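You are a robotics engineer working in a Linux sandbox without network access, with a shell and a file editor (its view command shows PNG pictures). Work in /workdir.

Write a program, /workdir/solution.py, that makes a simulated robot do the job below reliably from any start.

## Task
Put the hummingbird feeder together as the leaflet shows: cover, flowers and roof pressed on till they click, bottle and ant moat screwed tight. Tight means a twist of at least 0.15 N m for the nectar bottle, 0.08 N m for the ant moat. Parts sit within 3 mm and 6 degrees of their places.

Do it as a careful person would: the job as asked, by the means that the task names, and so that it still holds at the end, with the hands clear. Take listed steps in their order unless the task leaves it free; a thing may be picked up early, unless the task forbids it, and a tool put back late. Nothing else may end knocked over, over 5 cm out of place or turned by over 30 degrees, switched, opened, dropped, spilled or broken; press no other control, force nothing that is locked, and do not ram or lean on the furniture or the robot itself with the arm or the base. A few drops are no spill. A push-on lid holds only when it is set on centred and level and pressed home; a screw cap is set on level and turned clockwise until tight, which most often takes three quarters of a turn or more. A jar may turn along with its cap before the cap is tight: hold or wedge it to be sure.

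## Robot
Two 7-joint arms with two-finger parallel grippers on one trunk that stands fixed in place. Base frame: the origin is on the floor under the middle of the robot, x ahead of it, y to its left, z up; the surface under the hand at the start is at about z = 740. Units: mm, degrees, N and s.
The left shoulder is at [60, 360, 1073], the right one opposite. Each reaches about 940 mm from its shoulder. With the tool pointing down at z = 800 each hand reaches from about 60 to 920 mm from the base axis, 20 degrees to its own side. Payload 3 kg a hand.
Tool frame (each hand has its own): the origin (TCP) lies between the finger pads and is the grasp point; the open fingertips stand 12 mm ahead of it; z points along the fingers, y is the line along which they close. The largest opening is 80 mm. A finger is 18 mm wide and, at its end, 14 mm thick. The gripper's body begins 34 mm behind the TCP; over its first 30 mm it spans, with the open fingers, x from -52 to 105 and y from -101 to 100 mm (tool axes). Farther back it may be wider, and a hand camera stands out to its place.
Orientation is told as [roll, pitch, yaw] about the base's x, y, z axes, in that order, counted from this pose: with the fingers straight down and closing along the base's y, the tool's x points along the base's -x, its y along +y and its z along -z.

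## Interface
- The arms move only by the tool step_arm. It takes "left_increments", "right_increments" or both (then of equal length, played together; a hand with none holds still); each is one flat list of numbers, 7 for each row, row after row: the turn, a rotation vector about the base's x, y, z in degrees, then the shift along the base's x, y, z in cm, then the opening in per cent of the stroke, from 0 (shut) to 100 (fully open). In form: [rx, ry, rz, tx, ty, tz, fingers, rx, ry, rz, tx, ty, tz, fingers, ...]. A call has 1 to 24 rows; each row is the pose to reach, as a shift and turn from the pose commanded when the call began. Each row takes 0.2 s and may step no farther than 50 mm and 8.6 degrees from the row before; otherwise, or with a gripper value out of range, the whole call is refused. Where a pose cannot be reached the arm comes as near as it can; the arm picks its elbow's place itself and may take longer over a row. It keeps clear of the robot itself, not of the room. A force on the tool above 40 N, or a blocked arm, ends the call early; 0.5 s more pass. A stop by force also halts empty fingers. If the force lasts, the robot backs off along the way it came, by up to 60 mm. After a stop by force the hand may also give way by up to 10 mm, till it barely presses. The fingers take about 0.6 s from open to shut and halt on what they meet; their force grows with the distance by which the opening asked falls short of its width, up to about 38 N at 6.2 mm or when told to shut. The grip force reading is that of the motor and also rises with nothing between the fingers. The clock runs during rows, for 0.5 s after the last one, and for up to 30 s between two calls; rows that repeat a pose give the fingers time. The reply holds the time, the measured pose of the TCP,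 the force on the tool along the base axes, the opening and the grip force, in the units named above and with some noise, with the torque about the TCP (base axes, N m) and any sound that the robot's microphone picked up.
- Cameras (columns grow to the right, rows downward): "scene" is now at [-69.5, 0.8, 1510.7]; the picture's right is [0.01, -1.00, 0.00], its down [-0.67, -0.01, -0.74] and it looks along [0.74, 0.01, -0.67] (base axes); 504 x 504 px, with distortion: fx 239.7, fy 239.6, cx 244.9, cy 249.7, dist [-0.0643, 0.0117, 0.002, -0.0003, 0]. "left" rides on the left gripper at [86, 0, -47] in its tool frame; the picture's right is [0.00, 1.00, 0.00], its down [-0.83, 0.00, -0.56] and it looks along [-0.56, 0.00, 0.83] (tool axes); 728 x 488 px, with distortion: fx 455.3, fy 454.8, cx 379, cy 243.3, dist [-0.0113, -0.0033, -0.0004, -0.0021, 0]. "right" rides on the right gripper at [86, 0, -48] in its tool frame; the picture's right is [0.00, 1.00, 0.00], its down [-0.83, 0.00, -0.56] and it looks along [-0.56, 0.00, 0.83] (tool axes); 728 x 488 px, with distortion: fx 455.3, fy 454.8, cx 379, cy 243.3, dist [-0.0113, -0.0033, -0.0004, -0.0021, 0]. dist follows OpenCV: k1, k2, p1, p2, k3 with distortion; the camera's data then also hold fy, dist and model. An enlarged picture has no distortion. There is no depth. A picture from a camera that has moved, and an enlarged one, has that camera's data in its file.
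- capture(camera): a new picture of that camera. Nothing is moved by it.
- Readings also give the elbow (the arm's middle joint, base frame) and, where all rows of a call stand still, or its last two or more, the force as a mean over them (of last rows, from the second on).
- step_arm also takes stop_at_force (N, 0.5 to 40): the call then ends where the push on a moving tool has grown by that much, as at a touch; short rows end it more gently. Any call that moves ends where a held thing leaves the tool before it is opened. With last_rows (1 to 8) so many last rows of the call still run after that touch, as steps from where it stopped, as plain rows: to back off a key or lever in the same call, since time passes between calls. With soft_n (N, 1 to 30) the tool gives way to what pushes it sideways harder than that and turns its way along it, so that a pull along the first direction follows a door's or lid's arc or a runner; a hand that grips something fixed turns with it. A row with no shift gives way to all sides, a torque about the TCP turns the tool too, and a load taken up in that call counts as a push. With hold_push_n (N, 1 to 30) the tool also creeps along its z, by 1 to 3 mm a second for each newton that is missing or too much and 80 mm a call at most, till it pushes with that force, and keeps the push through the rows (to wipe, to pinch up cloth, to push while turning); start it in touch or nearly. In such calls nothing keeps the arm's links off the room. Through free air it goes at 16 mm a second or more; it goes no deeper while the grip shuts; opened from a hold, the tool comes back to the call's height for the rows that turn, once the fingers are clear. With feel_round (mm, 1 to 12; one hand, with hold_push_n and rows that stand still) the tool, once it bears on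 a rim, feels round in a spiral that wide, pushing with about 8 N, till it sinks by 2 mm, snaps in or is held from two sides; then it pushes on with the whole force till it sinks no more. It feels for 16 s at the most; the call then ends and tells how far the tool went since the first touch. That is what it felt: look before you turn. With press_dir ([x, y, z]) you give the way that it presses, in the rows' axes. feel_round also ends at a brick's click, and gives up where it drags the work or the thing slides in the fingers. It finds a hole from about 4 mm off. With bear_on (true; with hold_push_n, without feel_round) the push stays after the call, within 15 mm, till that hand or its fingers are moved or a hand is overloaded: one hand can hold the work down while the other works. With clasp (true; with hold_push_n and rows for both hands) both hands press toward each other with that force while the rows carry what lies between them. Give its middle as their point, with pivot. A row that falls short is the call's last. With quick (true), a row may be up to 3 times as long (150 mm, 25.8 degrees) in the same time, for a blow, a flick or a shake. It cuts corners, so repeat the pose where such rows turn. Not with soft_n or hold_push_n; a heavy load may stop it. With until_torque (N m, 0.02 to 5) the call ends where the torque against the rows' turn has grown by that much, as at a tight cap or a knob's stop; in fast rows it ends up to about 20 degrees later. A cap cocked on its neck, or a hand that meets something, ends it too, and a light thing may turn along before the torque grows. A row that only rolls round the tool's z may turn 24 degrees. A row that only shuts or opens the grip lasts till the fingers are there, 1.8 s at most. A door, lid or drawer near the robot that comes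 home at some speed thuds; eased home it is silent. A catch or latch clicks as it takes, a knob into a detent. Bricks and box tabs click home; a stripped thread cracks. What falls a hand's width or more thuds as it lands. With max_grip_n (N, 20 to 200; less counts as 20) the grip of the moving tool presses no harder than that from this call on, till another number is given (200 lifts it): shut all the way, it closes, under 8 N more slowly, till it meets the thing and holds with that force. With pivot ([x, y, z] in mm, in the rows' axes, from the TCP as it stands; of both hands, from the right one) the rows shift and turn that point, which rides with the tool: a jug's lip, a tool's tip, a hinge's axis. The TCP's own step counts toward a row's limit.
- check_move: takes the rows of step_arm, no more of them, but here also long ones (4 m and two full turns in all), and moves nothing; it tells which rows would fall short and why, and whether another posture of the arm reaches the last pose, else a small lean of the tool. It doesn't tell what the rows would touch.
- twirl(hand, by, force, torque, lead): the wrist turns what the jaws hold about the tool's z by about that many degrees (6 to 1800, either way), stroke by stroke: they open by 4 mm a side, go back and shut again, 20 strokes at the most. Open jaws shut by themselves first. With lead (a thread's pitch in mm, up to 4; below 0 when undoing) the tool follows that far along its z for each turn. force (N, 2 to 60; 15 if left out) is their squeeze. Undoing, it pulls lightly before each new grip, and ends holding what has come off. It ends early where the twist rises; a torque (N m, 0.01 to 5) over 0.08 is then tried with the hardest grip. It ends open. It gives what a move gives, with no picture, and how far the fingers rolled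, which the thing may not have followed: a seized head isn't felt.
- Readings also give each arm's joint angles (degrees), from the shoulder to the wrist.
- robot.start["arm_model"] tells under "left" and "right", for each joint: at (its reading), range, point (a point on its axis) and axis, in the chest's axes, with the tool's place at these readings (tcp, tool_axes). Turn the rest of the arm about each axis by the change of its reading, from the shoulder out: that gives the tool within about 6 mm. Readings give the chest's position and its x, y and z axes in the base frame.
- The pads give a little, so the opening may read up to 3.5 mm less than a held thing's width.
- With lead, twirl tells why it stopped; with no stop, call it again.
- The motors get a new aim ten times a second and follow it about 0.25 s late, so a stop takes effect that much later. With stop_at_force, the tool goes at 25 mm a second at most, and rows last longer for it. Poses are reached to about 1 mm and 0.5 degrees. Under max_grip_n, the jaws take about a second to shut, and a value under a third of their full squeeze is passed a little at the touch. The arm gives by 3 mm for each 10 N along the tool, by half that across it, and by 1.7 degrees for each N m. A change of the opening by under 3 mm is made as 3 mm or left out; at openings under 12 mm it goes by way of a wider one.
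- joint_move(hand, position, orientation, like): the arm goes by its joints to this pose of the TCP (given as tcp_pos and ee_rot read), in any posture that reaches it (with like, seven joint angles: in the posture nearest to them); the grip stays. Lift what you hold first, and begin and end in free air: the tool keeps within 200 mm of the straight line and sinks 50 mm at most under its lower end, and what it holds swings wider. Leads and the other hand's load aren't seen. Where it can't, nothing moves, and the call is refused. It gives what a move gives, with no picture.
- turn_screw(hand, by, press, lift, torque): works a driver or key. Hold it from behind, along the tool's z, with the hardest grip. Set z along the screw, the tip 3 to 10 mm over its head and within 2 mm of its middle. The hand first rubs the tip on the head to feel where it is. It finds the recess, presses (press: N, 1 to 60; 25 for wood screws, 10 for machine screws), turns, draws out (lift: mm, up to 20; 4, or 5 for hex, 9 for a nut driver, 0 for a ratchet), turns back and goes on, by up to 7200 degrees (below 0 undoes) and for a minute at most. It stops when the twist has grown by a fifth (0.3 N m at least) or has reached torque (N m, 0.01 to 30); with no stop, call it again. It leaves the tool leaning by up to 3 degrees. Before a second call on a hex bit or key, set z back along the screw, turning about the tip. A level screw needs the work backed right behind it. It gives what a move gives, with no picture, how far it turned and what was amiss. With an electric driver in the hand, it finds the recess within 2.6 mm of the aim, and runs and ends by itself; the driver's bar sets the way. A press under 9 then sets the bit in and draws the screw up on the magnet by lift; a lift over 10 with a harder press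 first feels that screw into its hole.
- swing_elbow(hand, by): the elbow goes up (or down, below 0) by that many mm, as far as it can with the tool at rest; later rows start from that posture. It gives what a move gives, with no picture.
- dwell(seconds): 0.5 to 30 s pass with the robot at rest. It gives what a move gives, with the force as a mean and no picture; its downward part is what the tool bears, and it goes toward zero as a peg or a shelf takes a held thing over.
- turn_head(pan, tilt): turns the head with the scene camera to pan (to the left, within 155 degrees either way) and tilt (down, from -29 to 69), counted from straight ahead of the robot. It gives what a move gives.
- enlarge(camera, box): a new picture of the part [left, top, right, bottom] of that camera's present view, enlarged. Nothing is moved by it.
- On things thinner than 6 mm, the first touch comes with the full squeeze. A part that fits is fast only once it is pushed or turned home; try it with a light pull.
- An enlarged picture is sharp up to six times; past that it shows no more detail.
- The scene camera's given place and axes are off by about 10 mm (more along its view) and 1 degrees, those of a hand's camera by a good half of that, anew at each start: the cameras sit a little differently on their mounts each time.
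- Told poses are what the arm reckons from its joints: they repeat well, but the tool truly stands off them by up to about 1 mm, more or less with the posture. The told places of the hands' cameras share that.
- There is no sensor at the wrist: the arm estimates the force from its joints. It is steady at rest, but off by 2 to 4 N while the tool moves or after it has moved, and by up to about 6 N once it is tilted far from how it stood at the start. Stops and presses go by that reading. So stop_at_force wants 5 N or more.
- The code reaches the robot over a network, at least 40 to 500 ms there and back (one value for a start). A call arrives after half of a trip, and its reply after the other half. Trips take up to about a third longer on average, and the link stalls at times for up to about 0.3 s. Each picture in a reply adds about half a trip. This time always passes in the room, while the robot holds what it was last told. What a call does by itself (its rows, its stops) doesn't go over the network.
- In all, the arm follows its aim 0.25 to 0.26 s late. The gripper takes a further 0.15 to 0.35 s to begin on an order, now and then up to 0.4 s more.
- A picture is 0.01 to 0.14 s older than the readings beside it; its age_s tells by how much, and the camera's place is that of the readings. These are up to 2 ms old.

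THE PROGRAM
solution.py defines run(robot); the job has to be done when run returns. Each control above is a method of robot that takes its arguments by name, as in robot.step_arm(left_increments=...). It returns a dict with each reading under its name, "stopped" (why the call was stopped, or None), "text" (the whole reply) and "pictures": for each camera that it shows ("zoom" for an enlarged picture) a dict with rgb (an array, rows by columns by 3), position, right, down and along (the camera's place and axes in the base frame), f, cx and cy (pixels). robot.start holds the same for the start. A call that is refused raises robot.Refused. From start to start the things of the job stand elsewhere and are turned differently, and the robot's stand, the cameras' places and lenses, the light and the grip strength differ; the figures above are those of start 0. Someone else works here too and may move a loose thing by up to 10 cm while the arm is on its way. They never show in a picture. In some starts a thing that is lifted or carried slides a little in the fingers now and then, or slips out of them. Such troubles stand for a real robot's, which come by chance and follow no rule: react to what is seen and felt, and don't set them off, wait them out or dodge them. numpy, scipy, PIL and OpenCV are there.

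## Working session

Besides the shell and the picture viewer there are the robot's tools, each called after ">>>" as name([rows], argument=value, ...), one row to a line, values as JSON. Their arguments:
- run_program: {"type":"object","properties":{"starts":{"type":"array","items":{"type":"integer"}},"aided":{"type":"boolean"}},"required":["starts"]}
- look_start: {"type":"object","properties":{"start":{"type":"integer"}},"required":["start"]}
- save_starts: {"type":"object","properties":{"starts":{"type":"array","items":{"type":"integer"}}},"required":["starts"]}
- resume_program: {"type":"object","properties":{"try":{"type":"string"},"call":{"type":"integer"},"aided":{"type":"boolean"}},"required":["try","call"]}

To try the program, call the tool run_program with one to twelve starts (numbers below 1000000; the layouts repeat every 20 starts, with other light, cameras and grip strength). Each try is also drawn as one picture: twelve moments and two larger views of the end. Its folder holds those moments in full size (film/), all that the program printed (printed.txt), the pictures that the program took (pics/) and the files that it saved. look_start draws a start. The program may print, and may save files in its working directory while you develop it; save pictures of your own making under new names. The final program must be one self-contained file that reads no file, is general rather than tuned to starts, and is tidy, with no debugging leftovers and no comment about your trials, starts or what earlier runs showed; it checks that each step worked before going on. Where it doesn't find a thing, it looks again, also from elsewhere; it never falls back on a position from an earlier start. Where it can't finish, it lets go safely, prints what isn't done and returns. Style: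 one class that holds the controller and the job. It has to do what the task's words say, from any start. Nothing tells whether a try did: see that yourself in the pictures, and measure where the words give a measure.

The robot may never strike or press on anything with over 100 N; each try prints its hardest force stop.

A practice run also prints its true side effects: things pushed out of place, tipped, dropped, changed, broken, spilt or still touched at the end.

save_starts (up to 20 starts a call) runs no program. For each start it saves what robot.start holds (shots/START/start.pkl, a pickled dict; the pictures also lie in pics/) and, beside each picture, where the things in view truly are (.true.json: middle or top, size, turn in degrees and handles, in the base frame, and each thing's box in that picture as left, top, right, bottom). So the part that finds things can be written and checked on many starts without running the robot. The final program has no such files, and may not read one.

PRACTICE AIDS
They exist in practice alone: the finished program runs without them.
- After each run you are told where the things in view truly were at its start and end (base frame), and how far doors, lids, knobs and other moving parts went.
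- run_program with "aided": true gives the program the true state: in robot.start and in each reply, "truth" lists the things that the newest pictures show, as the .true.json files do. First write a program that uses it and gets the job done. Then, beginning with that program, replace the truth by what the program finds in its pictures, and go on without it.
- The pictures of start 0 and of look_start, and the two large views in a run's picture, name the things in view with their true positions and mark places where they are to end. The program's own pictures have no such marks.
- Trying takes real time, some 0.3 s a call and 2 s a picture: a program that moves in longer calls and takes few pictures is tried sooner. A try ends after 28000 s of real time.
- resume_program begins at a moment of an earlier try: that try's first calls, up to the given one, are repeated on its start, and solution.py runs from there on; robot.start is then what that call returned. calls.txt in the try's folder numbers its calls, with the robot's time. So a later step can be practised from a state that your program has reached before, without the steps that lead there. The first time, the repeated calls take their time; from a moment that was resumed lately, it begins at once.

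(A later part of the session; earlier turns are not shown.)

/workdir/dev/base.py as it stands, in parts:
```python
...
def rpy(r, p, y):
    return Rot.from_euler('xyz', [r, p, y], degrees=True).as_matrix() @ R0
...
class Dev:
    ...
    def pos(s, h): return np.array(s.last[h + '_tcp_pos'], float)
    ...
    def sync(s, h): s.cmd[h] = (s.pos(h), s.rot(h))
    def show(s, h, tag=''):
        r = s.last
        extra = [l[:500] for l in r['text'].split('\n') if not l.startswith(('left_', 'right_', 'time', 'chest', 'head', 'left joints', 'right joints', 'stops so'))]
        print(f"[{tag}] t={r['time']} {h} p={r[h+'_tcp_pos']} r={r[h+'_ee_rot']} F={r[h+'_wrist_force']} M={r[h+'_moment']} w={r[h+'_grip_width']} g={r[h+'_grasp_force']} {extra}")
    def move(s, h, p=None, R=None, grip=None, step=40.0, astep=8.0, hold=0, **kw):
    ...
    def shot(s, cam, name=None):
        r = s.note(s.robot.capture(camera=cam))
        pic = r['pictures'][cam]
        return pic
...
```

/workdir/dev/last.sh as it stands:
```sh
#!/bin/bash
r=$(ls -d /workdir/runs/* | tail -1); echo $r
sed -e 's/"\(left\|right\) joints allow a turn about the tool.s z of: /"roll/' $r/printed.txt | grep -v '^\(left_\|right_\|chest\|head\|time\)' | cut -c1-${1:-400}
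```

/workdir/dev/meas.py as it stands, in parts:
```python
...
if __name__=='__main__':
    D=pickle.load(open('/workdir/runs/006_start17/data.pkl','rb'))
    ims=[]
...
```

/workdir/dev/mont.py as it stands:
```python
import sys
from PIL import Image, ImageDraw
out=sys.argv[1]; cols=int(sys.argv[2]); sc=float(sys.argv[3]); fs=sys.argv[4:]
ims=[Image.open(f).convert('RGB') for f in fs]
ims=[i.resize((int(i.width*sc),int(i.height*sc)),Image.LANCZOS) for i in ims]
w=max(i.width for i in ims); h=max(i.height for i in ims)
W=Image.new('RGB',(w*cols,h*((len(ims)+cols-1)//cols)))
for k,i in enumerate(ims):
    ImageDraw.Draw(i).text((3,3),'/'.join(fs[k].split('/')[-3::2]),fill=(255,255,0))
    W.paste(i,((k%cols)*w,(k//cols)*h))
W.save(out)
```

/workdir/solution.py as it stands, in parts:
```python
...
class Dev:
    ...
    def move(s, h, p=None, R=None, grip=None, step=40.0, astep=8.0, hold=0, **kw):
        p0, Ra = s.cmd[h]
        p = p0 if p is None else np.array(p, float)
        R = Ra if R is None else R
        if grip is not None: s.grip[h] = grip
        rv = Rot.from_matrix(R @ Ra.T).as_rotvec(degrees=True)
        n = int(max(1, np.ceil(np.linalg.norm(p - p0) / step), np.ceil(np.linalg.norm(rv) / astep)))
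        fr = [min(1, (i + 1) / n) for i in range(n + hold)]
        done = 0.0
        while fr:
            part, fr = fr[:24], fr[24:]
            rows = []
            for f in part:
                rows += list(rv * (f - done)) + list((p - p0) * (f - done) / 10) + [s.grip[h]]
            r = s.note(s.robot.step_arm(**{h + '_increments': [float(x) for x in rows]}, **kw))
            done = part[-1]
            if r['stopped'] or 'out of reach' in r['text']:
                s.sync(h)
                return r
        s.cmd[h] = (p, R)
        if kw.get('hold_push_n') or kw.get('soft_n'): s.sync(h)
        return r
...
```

```bash
cd /workdir; grep -v '^\(left_\|right_\|chest\|head\|time\)' runs/009_start17/printed.txt | cut -c1-200 | head -40; sed -n 42,80p runs/009_start17/calls.txt | tr '\n' ';'; cat dev/e6.py
```

```text
[down] t=68.7 right p=[379.2, -22.2, 761.1] r=[0.2, 0.0, -8.0] F=[-0.2, 0.1, 1.1] M=[0.0, 0.18, -0.03] w=40.0 g=0.0 []
[shut] t=69.9 right p=[379.4, -21.3, 761.4] r=[0.2, 0.0, -8.0] F=[-0.4, 0.1, 1.0] M=[0.01, 0.16, -0.09] w=28.1 g=43.8 []
[lift] t=71.8 right p=[378.6, -21.7, 839.4] r=[-0.1, -0.3, -8.0] F=[0.1, 0.0, 0.3] M=[0.04, 0.19, -0.21] w=28.1 g=44.0 []
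     feeder flower [536.0, -14.0, 759.0] -90.0 0 [747.0, 771.0]
     feeder flower [524.0, -92.0, 756.0] -13.0 0 [744.0, 768.0]
     feeder flower [378.0, -22.0, 831.0] 154.0 0 [818.0, 843.0]
     feeder flower [523.0, -193.0, 756.0] 13.0 0 [744.0, 768.0]
     feeder flower [535.0, -238.0, 759.0] 2.0 0 [747.0, 771.0]
     flower tray [617.0, -126.0, 751.0] -90.0 0 [740.0, 762.0]
[over] t=74.9 right p=[544.6, 138.3, 814.0] r=[0.1, -0.3, -0.1] F=[-1.3, -0.5, 0.1] M=[0.13, 0.16, -0.04] w=28.1 g=44.2 []
[touch] t=77.1 right p=[544.5, 139.0, 805.7] r=[0.1, -0.3, -0.1] F=[-0.4, 0.1, 0.6] M=[-0.01, -0.02, 0.04] w=28.1 g=43.2 ["stopped in row 7 (right hand): the force on the tool changed by as much as wa
     feeder flower [536.0, -14.0, 759.0] -90.0 0 [747.0, 771.0]
     feeder flower [524.0, -92.0, 756.0] -13.0 0 [744.0, 768.0]
     feeder flower [544.0, 139.0, 797.0] 162.0 0 [784.0, 809.0]
     feeder flower [523.0, -193.0, 756.0] 13.0 0 [744.0, 768.0]
     feeder flower [535.0, -238.0, 759.0] 2.0 0 [747.0, 771.0]
     flower tray [617.0, -126.0, 751.0] -90.0 0 [740.0, 762.0]
[press] t=80.0 right p=[545.7, 140.7, 805.4] r=[0.6, -0.8, -0.1] F=[-3.4, -2.2, 25.1] M=[-0.05, 0.04, 0.06] w=28.1 g=44.1 []
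[open] t=82.2 right p=[545.7, 140.8, 805.2] r=[0.6, -0.7, -0.1] F=[-0.1, 0.6, 0.3] M=[-0.17, 0.19, -0.13] w=36.3 g=0.0 []
     feeder basin [584.0, 140.0, 757.0] -157.0 0 [740.0, 774.0]
     feeder flower [536.0, -14.0, 759.0] -90.0 0 [747.0, 771.0]
     feeder flower [524.0, -92.0, 756.0] -13.0 0 [744.0, 768.0]
     feeder flower [544.0, 140.0, 790.0] 165.0 0 [777.0, 802.0]
     feeder flower [523.0, -193.0, 756.0] 13.0 0 [744.0, 768.0]
     feeder flower [535.0, -238.0, 759.0] 2.0 0 [747.0, 771.0]
     flower tray [617.0, -126.0, 751.0] -90.0 0 [740.0, 762.0]
[down] t=91.1 right p=[534.4, -15.4, 756.9] r=[-0.3, 0.3, 0.0] F=[-1.2, -2.1, 4.4] M=[-0.04, -0.08, -0.23] w=40.0 g=0.1 []
[shut] t=92.3 right p=[534.0, -14.8, 756.8] r=[-0.3, 0.2, 0.0] F=[0.4, -0.1, 5.6] M=[0.18, 0.1, -0.11] w=29.5 g=43.8 []
[lift] t=94.0 right p=[534.0, -16.0, 826.0] r=[-0.7, 0.4, 0.0] F=[0.4, 0.0, 0.3] M=[-0.01, 0.25, -0.11] w=29.5 g=44.2 []
     feeder flower [536.0, -16.0, 828.0] -91.0 0 [816.0, 841.0]
     feeder flower [523.0, -104.0, 755.0] -5.0 49 [736.0, 773.0]
     feeder flower [544.0, 140.0, 790.0] 165.0 0 [777.0, 802.0]
     feeder flower [523.0, -193.0, 756.0] 7.0 0 [744.0, 768.0]
     feeder flower [536.0, -239.0, 759.0] 2.0 0 [747.0, 771.0]
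     flower tray [618.0, -127.0, 751.0] -90.0 0 [740.0, 762.0]
[over] t=98.0 right p=[569.4, 99.7, 801.1] r=[-0.7, 0.5, 72.2] F=[-0.6, -0.8, -0.2] M=[0.14, 0.0, -0.09] w=29.5 g=44.0 []
[touch] t=100.1 right p=[569.5, 100.1, 795.4] r=[-0.7, 0.5, 72.2] F=[0.3, 0.0, -0.4] M=[-0.08, 0.19, -0.04] w=29.5 g=43.8 ["stopped in row 6 (right hand): the force on the tool changed by as much as w
     feeder flower [570.0, 102.0, 798.0] -18.0 0 [785.0, 810.0]
     feeder flower [523.0, -104.0, 755.0] -5.0 49 [736.0, 773.0]
     feeder flower [545.0, 140.0, 790.0] 165.0 0 [777.0, 802.0]
42 62.7 s step_arm;43 65.5 s step_arm;44 66.8 s step_arm;45 68.7 s step_arm;46 69.9 s step_arm;47 71.8 s step_arm;48 71.9 s capture;49 73.8 s step_arm;50 74.9 s step_arm;51 75.0 s capture;52 77.1 s step_arm;53 77.2 s capture;54 80.0 s step_arm;55 82.2 s step_arm;56 83.9 s step_arm;57 84.0 s capture;58 85.0 s step_arm;59 87.2 s step_arm;60 89.2 s step_arm;61 91.1 s step_arm;62 92.3 s step_arm;63 94.0 s step_arm;64 94.1 s capture;65 97.0 s step_arm;66 98.0 s step_arm;67 98.2 s capture;68 100.1 s step_arm;69 100.2 s capture;70 102.9 s step_arm;71 105.1 s step_arm;72 106.9 s step_arm;73 107.1 s capture;74 109.8 s step_arm;75 111.4 s step_arm;76 113.9 s step_arm;77 115.3 s step_arm;78 117.2 s step_arm;79 117.4 s capture;80 119.5 s step_arm;def run(robot):
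    d = Dev(robot)
    B = np.array([582.3, 138.6])
    def flower(p, z, yaw, pa):
        h = 'right'
        d.move(h, [*d.pos(h)[:2], 900])
        d.move(h, [*p, 900], rpy(0, 0, yaw), grip=50)
        d.move(h, [*p, z + 50])
        d.move(h, [*p, z + 22], step=5, stop_at_force=8); d.show(h, 'down')
        d.move(h, grip=0); d.show(h, 'shut')
        d.move(h, [*p, 840], step=15); d.show(h, 'lift'); trh(d, h, 'flower')
        q = B + 38.5 * np.array([np.cos(np.radians(pa)), np.sin(np.radians(pa))])
        y = (pa + 90) % 180 - 90
        d.move(h, [*q, 840], rpy(0, 0, y)); d.move(h, [*q, 815], step=15); d.show(h, 'over'); d.shot(h)
        d.move(h, [*q, 792], step=2, stop_at_force=6); d.show(h, 'touch'); trh(d, h, 'flower')
        d.move(h, hold=9, hold_push_n=26); d.show(h, 'press')
        d.move(h, grip=45); d.show(h, 'open')
        d.move(h, [*q, 870], step=15); trh(d, h, 'flower', 'basin')
    flower([378.5, -21.5], 740, 154 - 90 - 72, 180)
    flower([535.3, -13.5], 747, 0, 252)
    d.move('right', [450, -250, 1000], rpy(0,0,0))
    h = 'left'; W = [521.1, 373.6]
    d.move(h, [*W, 850], rpy(0, 0, -8), grip=50); d.move(h, [*W, 766.5], step=10); d.show(h, 'down')
    d.move(h, grip=0); d.show(h, 'shut')
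    d.move(h, [*W, 850], step=15); trh(d, h, 'washer')
    d.move(h, [*B, 850]); d.move(h, [*B, 825], step=15); d.shot(h)
    d.move(h, [*B, 810], step=2, stop_at_force=6); d.show(h, 'touch'); trh(d, h, 'washer')
    d.move(h, grip=50); d.show(h, 'open')
    d.move(h, [*(B + [50, 0]), 900], step=15); trh(d, h, 'washer')
    d.move(h, [500, 420, 1000], rpy(0, 0, 0))
    h = 'right'; P = [676.5, -160.9]
    d.move(h, [*P, 950], rpy(0, 0, 0), grip=100); d.move(h, [*P, 850], step=15); d.show(h, 'down')
    d.move(h, grip=0); d.show(h, 'shut')
    d.move(h, [*P, 950], step=15); d.show(h, 'lift'); trh(d, h, 'bottle')
    d.move(h, [*B, 950], rpy(0, 0, 120)); d.move(h, [*B, 920], step=15); d.show(h, 'over'); trh(d, h, 'bottle')
    d.move(h, [*B, 885], step=2, stop_at_force=6); d.show(h, 'touch'); trh(d, h, 'bottle', 'basin')
```

```bash
cd /workdir; cat > dev/e13.py <<'EOF'
def fl(d, h):
    d.shot(h); print('     ', [(o['name'].split()[-1], o['centre'], o['yaw'], o['tilt'], o['foot_top_z']) for o in d.tr if o['name'].split()[-1] in ('basin', 'flower') and o['centre'][1] > 60])
def away(d, h, dz):
    d.move(h, d.pos(h) + [0, 0, dz], step=15); d.sync(h)
def run(robot):
    d = Dev(robot); h = 'right'
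    fl(d, h)
    for q, yaw, g in (([571.5, 103], 72, 18), ([545, 140.5], 0, 0)):
        d.move(h, [*q, 850], rpy(0, 0, yaw), grip=g); d.move(h, [*q, 822], step=10); d.show(h, 'over')
        d.move(h, [*q, 800], step=2, stop_at_force=5); d.show(h, 'touch'); fl(d, h)
        for f in (6, 10, 14, 18, 22, 26, 30):
            d.move(h, hold=5, hold_push_n=f); d.show(h, 'press %d' % f)
            if d.last.get('heard'): break
        fl(d, h)
        away(d, h, 50); fl(d, h)
EOF
cat dev/base.py dev/e13.py > solution.py
```

```text
(no output)
```

>>> resume_program(try="runs/009_start17", call=73, aided=true)

```text
start 17: the program ran to its end; ended at 132 s after 20 calls; force stops 0; side effects: none; picture: runs/017_start17/film.png
truly, at the start (base frame, mm): feeder basin middle [581.0, 138.0, 757.0], turned -156.0 degrees; perch ring middle [611.0, 507.0, 757.0], turned -98.0 degrees; neck washer middle [521.0, 373.0, 754.0], turned -98.0 degrees; feeder cover middle [663.0, -51.0, 762.0], turned -90.0 degrees; feeder flower middle [536.0, -14.0, 759.0], turned -90.0 degrees; feeder flower middle [524.0, -92.0, 756.0], turned -13.0 degrees; feeder flower middle [379.0, -22.0, 752.0], turned 154.0 degrees; feeder flower middle [523.0, -193.0, 756.0], turned 13.0 degrees; feeder flower middle [535.0, -238.0, 759.0], turned 2.0 degrees; nectar bottle middle [677.0, -161.0, 808.0], turned -90.0 degrees; copper roof middle [645.0, 356.0, 769.0], turned -98.0 degrees; ant moat middle [617.0, -231.0, 775.0], turned -90.0 degrees; flower tray middle [617.0, -126.0, 751.0], turned -90.0 degrees; perch tray middle [604.0, 462.0, 748.0], turned -98.0 degrees
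truly, at the end (base frame, mm): feeder basin middle [585.0, 141.0, 757.0], turned -156.0 degrees; perch ring middle [585.0, 140.0, 756.0], turned -98.0 degrees; neck washer middle [521.0, 373.0, 754.0], turned -98.0 degrees; feeder cover middle [585.0, 141.0, 786.0], turned -90.0 degrees; feeder flower middle [572.0, 103.0, 788.0], turned -18.0 degrees; feeder flower middle [523.0, -104.0, 755.0], turned -5.0 degrees; feeder flower middle [545.0, 141.0, 788.0], turned 166.0 degrees; nectar bottle middle [678.0, -163.0, 808.0], turned -89.0 degrees; copper roof middle [645.0, 356.0, 769.0], turned -98.0 degrees; perch tray middle [604.0, 462.0, 748.0], turned -98.0 degrees; flower tray middle [618.0, -127.0, 751.0], turned -90.0 degrees; feeder leaflet middle [918.0, 52.0, 873.0], turned -84.0 degrees
=0.1 []
[touch] t=112.3 right p=[571.5, 103.9, 810.2] r=[-0.2, 0.2, 72.2] F=[0.4, 0.9, 1.5] M=[-0.14, 0.09, 0.07] w=14.6 g=0.0 ["stopped in row 9 (right hand): the force on the tool changed by as much as was asked; the commanded pose now lies on the row's line, as far along as the tool got"]
      [('basin', [584.0, 141.0, 757.0], -156.0, 0, [740.0, 774.0]), ('flower', [572.0, 103.0, 790.0], -18.0, 0, [777.0, 802.0]), ('flower', [545.0, 141.0, 790.0], 165.0, 0, [777.0, 802.0])]
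[press 6] t=114.5 right p=[571.4, 103.4, 810.1] r=[-0.3, 0.1, 72.2] F=[-0.1, 0.3, 4.8] M=[-0.16, 0.02, 0.0] w=14.6 g=0.0 []
[press 10] t=116.3 right p=[571.7, 103.8, 809.9] r=[-0.3, -0.1, 72.2] F=[-0.7, 0.5, 9.6] M=[-0.18, -0.01, -0.01] w=14.6 g=0.1 []
[press 14] t=118.2 right p=[572.3, 104.0, 809.1] r=[-0.2, -0.1, 72.2] F=[-3.4, -1.3, 14.3] M=[-0.15, 0.03, 0.06] w=14.6 g=0.3 ['heard: snap']
      [('basin', [585.0, 141.0, 757.0], -156.0, 0, [740.0, 774.0]), ('flower', [573.0, 103.0, 788.0], -18.0, 0, [776.0, 801.0]), ('flower', [545.0, 141.0, 790.0], 165.0, 0, [777.0, 802.0])]
      [('basin', [585.0, 141.0, 757.0], -156.0, 0, [740.0, 774.0]), ('flower', [572.0, 103.0, 788.0], -18.0, 0, [776.0, 801.0]), ('flower', [545.0, 141.0, 790.0], 165.0, 0, [777.0, 802.0])]
[over] t=124.0 right p=[545.2, 139.6, 822.3] r=[0.3, -0.3, -0.2] F=[-0.4, 0.0, 1.0] M=[0.07, 0.12, -0.06] w=0.0 g=34.4 []
[touch] t=126.0 right p=[545.3, 141.2, 814.8] r=[0.4, -0.3, -0.2] F=[-0.9, 0.9, 1.5] M=[0.01, -0.03, -0.08] w=0.0 g=33.7 ["stopped in row 7 (right hand): the force on the tool changed by as much as was asked; the commanded pose now lies on the row's line, as far along as the tool got"]
      [('basin', [585.0, 141.0, 757.0], -156.0, 0, [740.0, 774.0]), ('flower', [572.0, 103.0, 788.0], -18.0, 0, [776.0, 801.0]), ('flower', [545.0, 141.0, 790.0], 165.0, 0, [777.0, 802.0])]
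[press 6] t=128.4 right p=[545.7, 141.1, 814.5] r=[0.5, -0.3, -0.2] F=[-1.6, 0.8, 5.5] M=[-0.1, 0.1, 0.01] w=0.0 g=34.6 []
[press 10] t=130.3 right p=[545.9, 141.6, 813.4] r=[0.5, -0.4, -0.2] F=[-2.4, -1.3, 10.0] M=[0.04, 0.17, 0.03] w=0.0 g=33.7 ['heard: snap']
      [('basin', [585.0, 141.0, 757.0], -156.0, 0, [740.0, 774.0]), ('flower', [573.0, 103.0, 788.0], -18.0, 0, [776.0, 801.0]), ('flower', [545.0, 142.0, 788.0], 165.0, 0, [776.0, 801.0])]
      [('basin', [585.0, 141.0, 757.0], -156.0, 0, [740.0, 774.0]), ('flower', [572.0, 103.0, 788.0], -18.0, 0, [776.0, 801.0]), ('flower', [545.0, 141.0, 788.0], 166.0, 0, [776.0, 801.0])]
```

```bash
cd /workdir; dev/last.sh 260
```

```text
/workdir/runs/017_start17
      [('basin', [584.0, 141.0, 757.0], -156.0, 0, [740.0, 774.0]), ('flower', [572.0, 103.0, 790.0], -18.0, 0, [777.0, 802.0]), ('flower', [545.0, 141.0, 790.0], 165.0, 0, [777.0, 802.0])]
[over] t=110.0 right p=[571.2, 103.5, 821.9] r=[-0.2, 0.2, 72.2] F=[-0.2, 0.4, 0.0] M=[-0.17, 0.31, 0.0] w=14.6 g=0.1 []
[touch] t=112.3 right p=[571.5, 103.9, 810.2] r=[-0.2, 0.2, 72.2] F=[0.4, 0.9, 1.5] M=[-0.14, 0.09, 0.07] w=14.6 g=0.0 ["stopped in row 9 (right hand): the force on the tool changed by as much as was asked; the commanded pose now lies on the row's line, as far
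      [('basin', [584.0, 141.0, 757.0], -156.0, 0, [740.0, 774.0]), ('flower', [572.0, 103.0, 790.0], -18.0, 0, [777.0, 802.0]), ('flower', [545.0, 141.0, 790.0], 165.0, 0, [777.0, 802.0])]
[press 6] t=114.5 right p=[571.4, 103.4, 810.1] r=[-0.3, 0.1, 72.2] F=[-0.1, 0.3, 4.8] M=[-0.16, 0.02, 0.0] w=14.6 g=0.0 []
[press 10] t=116.3 right p=[571.7, 103.8, 809.9] r=[-0.3, -0.1, 72.2] F=[-0.7, 0.5, 9.6] M=[-0.18, -0.01, -0.01] w=14.6 g=0.1 []
[press 14] t=118.2 right p=[572.3, 104.0, 809.1] r=[-0.2, -0.1, 72.2] F=[-3.4, -1.3, 14.3] M=[-0.15, 0.03, 0.06] w=14.6 g=0.3 ['heard: snap']
      [('basin', [585.0, 141.0, 757.0], -156.0, 0, [740.0, 774.0]), ('flower', [573.0, 103.0, 788.0], -18.0, 0, [776.0, 801.0]), ('flower', [545.0, 141.0, 790.0], 165.0, 0, [777.0, 802.0])]
      [('basin', [585.0, 141.0, 757.0], -156.0, 0, [740.0, 774.0]), ('flower', [572.0, 103.0, 788.0], -18.0, 0, [776.0, 801.0]), ('flower', [545.0, 141.0, 790.0], 165.0, 0, [777.0, 802.0])]
[over] t=124.0 right p=[545.2, 139.6, 822.3] r=[0.3, -0.3, -0.2] F=[-0.4, 0.0, 1.0] M=[0.07, 0.12, -0.06] w=0.0 g=34.4 []
[touch] t=126.0 right p=[545.3, 141.2, 814.8] r=[0.4, -0.3, -0.2] F=[-0.9, 0.9, 1.5] M=[0.01, -0.03, -0.08] w=0.0 g=33.7 ["stopped in row 7 (right hand): the force on the tool changed by as much as was asked; the commanded pose now lies on the row's line, as f
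      [('basin', [585.0, 141.0, 757.0], -156.0, 0, [740.0, 774.0]), ('flower', [572.0, 103.0, 788.0], -18.0, 0, [776.0, 801.0]), ('flower', [545.0, 141.0, 790.0], 165.0, 0, [777.0, 802.0])]
[press 6] t=128.4 right p=[545.7, 141.1, 814.5] r=[0.5, -0.3, -0.2] F=[-1.6, 0.8, 5.5] M=[-0.1, 0.1, 0.01] w=0.0 g=34.6 []
[press 10] t=130.3 right p=[545.9, 141.6, 813.4] r=[0.5, -0.4, -0.2] F=[-2.4, -1.3, 10.0] M=[0.04, 0.17, 0.03] w=0.0 g=33.7 ['heard: snap']
      [('basin', [585.0, 141.0, 757.0], -156.0, 0, [740.0, 774.0]), ('flower', [573.0, 103.0, 788.0], -18.0, 0, [776.0, 801.0]), ('flower', [545.0, 142.0, 788.0], 165.0, 0, [776.0, 801.0])]
      [('basin', [585.0, 141.0, 757.0], -156.0, 0, [740.0, 774.0]), ('flower', [572.0, 103.0, 788.0], -18.0, 0, [776.0, 801.0]), ('flower', [545.0, 141.0, 788.0], 166.0, 0, [776.0, 801.0])]
```

```bash
cd /workdir
python3 - <<'EOF'
import pickle, numpy as np
s=pickle.load(open('shots/17/start.pkl','rb'))
print([k for k in s])
for h in ('left','right'):
    m=s['arm_model'][h]
    print(h, type(m), m.keys() if isinstance(m,dict) else '')
    print(m)
    print(s[h+'_joint angles'], s[h+'_tcp_pos'])
print(s['text'][:1500])
EOF
python3 dev/mont.py pics/a.png 3 0.62 shots/{1,2,7,10,12,14,16,18,19}/pics/000_right.png
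```

```text
['stopped', 'text', 'time', 'left_tcp_pos', 'left_ee_rot', 'left_wrist_force', 'left_moment', 'left_grip_width', 'left_grasp_force', 'left_joint angles', 'left_elbow', 'right_tcp_pos', 'right_ee_rot', 'right_wrist_force', 'right_moment', 'right_grip_width', 'right_grasp_force', 'right_joint angles', 'right_elbow', 'chest position', 'chest axes', 'head pan, tilt', 'pictures', 'arm_model']
left <class 'dict'> dict_keys(['at', 'range', 'point', 'axis', 'slides', 'tcp', 'tool_axes'])
{'at': [5.79, -7.42, 6.13, 129.35, 0.92, 58.03, 11.37], 'range': [[-164.0, 164.0], [-99.0, 99.0], [-164.0, 164.0], [6.0, 174.0], [-164.0, 164.0], [-33.0, 179.0], [-209.0, 119.0]], 'point': [[60.0, 360.0, 0.0], [60.0, 360.0, 0.0], [19.4, 364.1, 313.4], [99.4, 347.1, 323.9], [461.4, 273.0, 190.6], [461.4, 273.0, 190.6], [547.6, 255.6, 83.6]], 'axis': [[0.0, 0.0, -1.0], [0.1009, 0.9949, 0.0], [0.1285, -0.013, -0.9916], [0.2056, 0.9785, 0.0138], [-0.8317, 0.1673, 0.5294], [0.1973, 0.9803, 0.0001], [0.0, -0.0001, 1.0]], 'slides': [False, False, False, False, False, False, False], 'tcp': [547.6, 255.6, -16.4], 'tool_axes': [[-1.0, 0.0001, 0.0], [0.0001, 1.0, 0.0001], [0.0, 0.0001, -1.0]]}
[5.8, -7.4, 6.1, 129.3, 0.9, 58.0, 11.4] [547.6, 255.4, 1056.8]
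right <class 'dict'> dict_keys(['at', 'range', 'point', 'axis', 'slides', 'tcp', 'tool_axes'])
{'at': [7.29, 0.14, 4.87, 130.81, -0.05, 49.0, 12.19], 'range': [[-164.0, 164.0], [-99.0, 99.0], [-164.0, 164.0], [6.0, 174.0], [-164.0, 164.0], [-33.0, 179.0], [-209.0, 119.0]], 'point': [[60.0, -360.0, 0.0], [60.0, -360.0, 0.0], [60.8, -359.9, 316.0], [141.4, -342.5, 315.8], [477.8, -270.0, 126.4], [477.8, -270.0, 126.4], [563.9, -251.4, 19.5]], 'axis': [[0.0, 0.0, 1.0], [-0.1269, 0.9919, 0.0], [0.0025, 0.0003, 1.0], [-0.2106, 0.9776, 0.0002], [0.7383, 0.1592, -0.6554], [-0.2112, 0.9774, -0.0005], [0.001, -0.0003, -1.0]], 'slides': [False, False, False, False, False, False, False], 'tcp': [564.0, -251.5, -80.5], 'tool_axes': [[-1.0, -0.0001, -0.001], [-0.0001, 1.0, -0.0003], [0.001, -0.0003, -1.0]]}
[7.3, 0.1, 4.9, 130.8, -0.1, 49.0, 12.2] [564.1, -251.5, 992.5]
time: 0.0
left_tcp_pos: [547.6, 255.4, 1056.8]
left_ee_rot: [0.0, 0.0, 0.0]
left_wrist_force: [0.0, 0.0, 0.0]
left_moment: [0.0, 0.0, 0.0]
left_grip_width: 79.9
left_grasp_force: 0.2
left_joint angles: [5.8, -7.4, 6.1, 129.3, 0.9, 58.0, 11.4]
left_elbow: [99.0, 347.0, 1397.0]
right_tcp_pos: [564.1, -251.5, 992.5]
right_ee_rot: [0.0, -0.1, 0.0]
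right_wrist_force: [0.0, 0.0, 0.0]
right_moment: [0.0, 0.0, 0.0]
right_grip_width: 79.9
right_grasp_force: 0.0
right_joint angles: [7.3, 0.1, 4.9, 130.8, -0.1, 49.0, 12.2]
right_elbow: [140.9, -343.1, 1389.0]
chest position: [0.0, 0.0, 1073.0]
chest axes: [[1.0, 0.0, 0.0], [0.0, 1.0, 0.0], [0.0, 0.0, 1.0]]
head pan, tilt: [10.4, 56.1]
```

View /workdir/pics/a.png

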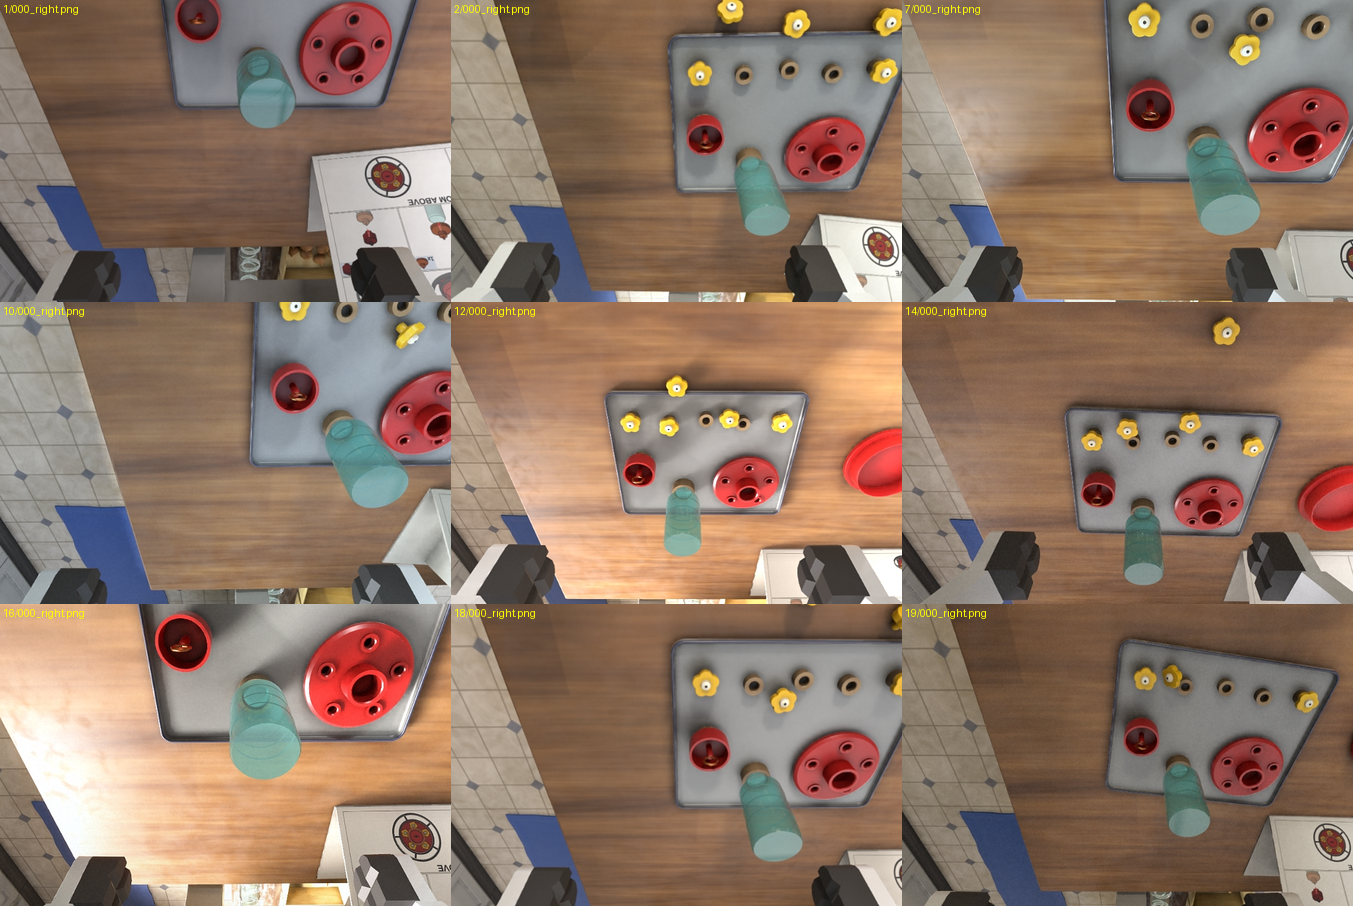

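```bash
cd /workdir
cat > dev/collect.py <<'EOF'
import numpy as np, pickle, cv2
from scipy.spatial.transform import Rotation
SHOULDER = {'left': np.array([60.0, 360, 1073]), 'right': np.array([60.0, -360, 1073])}
MID_TWIST = {'left': -45.0, 'right': 45.0}
FLIP = np.diag([-1.0, 1, -1, 1])
def pose(xyz=(0, 0, 0), turn=(0, 0, 0)):
    T = np.eye(4); T[:3, :3] = Rotation.from_rotvec(turn, degrees=True).as_matrix(); T[:3, 3] = xyz
    return T
def spin(d): return pose(turn=(0, 0, d))
def tool(xyz, yaw=0.0, lean=(0, 0, 0)): return pose(xyz, lean) @ spin(yaw) @ FLIP
def wrap(a, period=360.0): return (a + period / 2) % period - period / 2
def bearing(v): return np.degrees(np.arctan2(v[1], v[0]))
def split(hand, T):
    back = -T[:3, 2]
    axis = np.cross([0, 0, 1], back)
    lean = axis / max(np.linalg.norm(axis), 1e-9) * np.degrees(np.arccos(np.clip(back[2], -1, 1)))
    yaw = bearing((pose(turn=-lean) @ T @ FLIP)[:3, 0])
    mid = bearing(T[:3, 3] + 210 * back - SHOULDER[hand]) + MID_TWIST[hand]
    return np.r_[T[:3, 3], lean, mid + wrap(yaw - mid)]
def stretch(hand, T):
    v = (T[:3, 3] - 210 * T[:3, 2] - SHOULDER[hand]) @ T[:3, :3]
    return np.hypot(v[2], np.hypot(v[0], v[1]) - 88)
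def glide(hand, A, B, step=45.0):
    a, b = split(hand, A), split(hand, B)
    d = b - a
    n = int(np.ceil(max(np.linalg.norm(d[:3]) / step, (np.linalg.norm(d[3:6]) + abs(d[6])) / 8.2, 0.1)))
    s = np.cumsum(np.r_[0.3, 0.7, np.ones(max(n - 2, 0)), 0.7, 0.3]) if n > 1 else np.array([0.5, 1])
    return [tool(q[:3], q[6], q[3:6]) for q in a + np.outer(s / s[-1], d)]
class C:
    def __init__(s, robot):
        s.robot = robot; s.r = robot.start; s.aim = {h: s.pose(h) for h in SHOULDER}; s.D = []; s.truth = []
    def pose(s, h):
        T = pose(s.r[h + '_tcp_pos']); T[:3, :3] = Rotation.from_euler('xyz', s.r[h + '_ee_rot'], degrees=True).as_matrix()
        return T @ FLIP
    def move(s, h, *Ts, opening=80):
        P = []; A = s.aim[h]
        for B in Ts: P += glide(h, A, B); A = B
        for i in range(0, len(P), 24):
            A = s.aim[h]; rows = []
            for T in P[i:i + 24]:
                rows += [*Rotation.from_matrix(T[:3, :3] @ A[:3, :3].T).as_rotvec(degrees=True), *(T[:3, 3] - A[:3, 3]) / 10, opening / .8]
            s.r = s.robot.step_arm(**{h + '_increments': [float(x) for x in rows]})
            s.aim[h] = T
            if s.r['stopped'] or 'out of reach' in s.r['text']:
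                print('STOP', s.r['stopped'], s.r['text'][-300:]); s.aim[h] = s.pose(h); return
        q = split(h, T); m = s.pose(h)
        print(h, s.r['time'], q.round(), 'tw', round(q[6] - bearing(T[:3, 3] - 210 * T[:3, 2] - SHOULDER[h])), 'j', s.r[h + '_joint angles'], 'st', round(stretch(h, T)), 'err', (m - T)[:3, 3].round(1))
    def shot(s, cam, tag, box=None):
        box = box or ([0, 0, 504, 504] if cam == 'scene' else [0, 0, 728, 488])
        r = s.robot.enlarge(camera=cam, box=box)
        pic = dict(r['pictures']['zoom']); pic['rgb'] = cv2.imencode('.png', pic['rgb'])[1]
        t = r['truth']; t = t['things'] if isinstance(t, dict) else t
        s.D.append(dict(cam=cam, tag=tag, pic=pic, truth=t, tool=None if cam == 'scene' else s.pose(cam), time=s.r['time']))
        for o in t:
            same = [k for k in s.truth if k['name'] == o['name']]
            if same and min(np.linalg.norm(np.subtract(k['centre'], o['centre'])) for k in same) > 2: print('MOVED', s.r['time'], o)
            if not any(np.linalg.norm(np.subtract(k['centre'], o['centre'])) <= 2 for k in same): s.truth.append(o)
def run(robot):
    c = C(robot)
    t = robot.start['truth']; c.truth = list(t['things'] if isinstance(t, dict) else t); T0 = list(c.truth)
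    S = {'left': tool((450, 400, 1150)), 'right': tool((360, -140, 1150))}
    for h in ('left', 'right'): c.move(h, S[h]); c.shot(h, 'survey')
    P = {'left': tool((380, 600, 1050)), 'right': tool((380, -520, 1050))}
    for h in ('left', 'right'): c.move(h, P[h])
    c.shot('scene', 'scene', [90, 120, 420, 340])
    def calib(h, o):
        p = np.array([*o['centre'][:2], o['foot_top_z'][1]]); az = bearing(p - SHOULDER[h]) + MID_TWIST[h]
        for tw, off, pitch in ((-135, (0, 0, 130), 0), (-45, (30, 40, 190), 0), (45, (0, -40, 130), 15), (135, (0, 0, 130), 0), (135, (50, 0, 170), -15)):
            T = pose(p) @ spin(az + tw) @ pose(turn=(0, pitch, 0)) @ tool(np.multiply(off, [-1, 1, 1]))
            while stretch(h, T) > 700: T[:2, 3] -= 0.02 * (T[:2, 3] - SHOULDER[h][:2])
            c.move(h, T); c.shot(h, 'calib')
    def hover(h, o, dz, tw, opening):
        p = np.array([*o['centre'][:2], o['foot_top_z'][1]])
        T = tool(p + [0, 0, dz], bearing(p - SHOULDER[h]) + tw)
        while stretch(h, T) > 700: T[:2, 3] -= 0.02 * (T[:2, 3] - SHOULDER[h][:2])
        hi = 920 if h == 'right' else 850
        A = c.aim[h].copy(); A[2, 3] = max(A[2, 3], hi); B = T.copy(); B[2, 3] = max(B[2, 3], hi)
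        c.move(h, A, B, T, opening=opening); c.shot(h, o['name'])
    get = lambda n: [o for o in T0 if n in o['name'] and 'tray' not in o['name']]
    calib('left', get('basin')[0])
    for n, dz in (('ring', 130), ('washer', 60), ('roof', 60)):
        for o in get(n): hover('left', o, dz, 0, 50)
    c.move('left', P['left'])
    A = c.aim['right'].copy(); c.move('right', tool((550, -150, 1000)))
    calib('right', get('cover')[0])
    for n, dz in (('bottle', 50), ('moat', 90)):
        for o in get(n): hover('right', o, dz, 0, 80)
    F = get('flower'); F.sort(key=lambda o: -o['tilt'])
    for o in F[:4]:
        hover('right', o, 100, 0, 40)
        if o['tilt'] or o is F[1]: hover('right', o, 85, 90, 40)
    pickle.dump(c.D, open('data.pkl', 'wb'))
EOF
cp dev/collect.py solution.py
```

```text
(no output)
```

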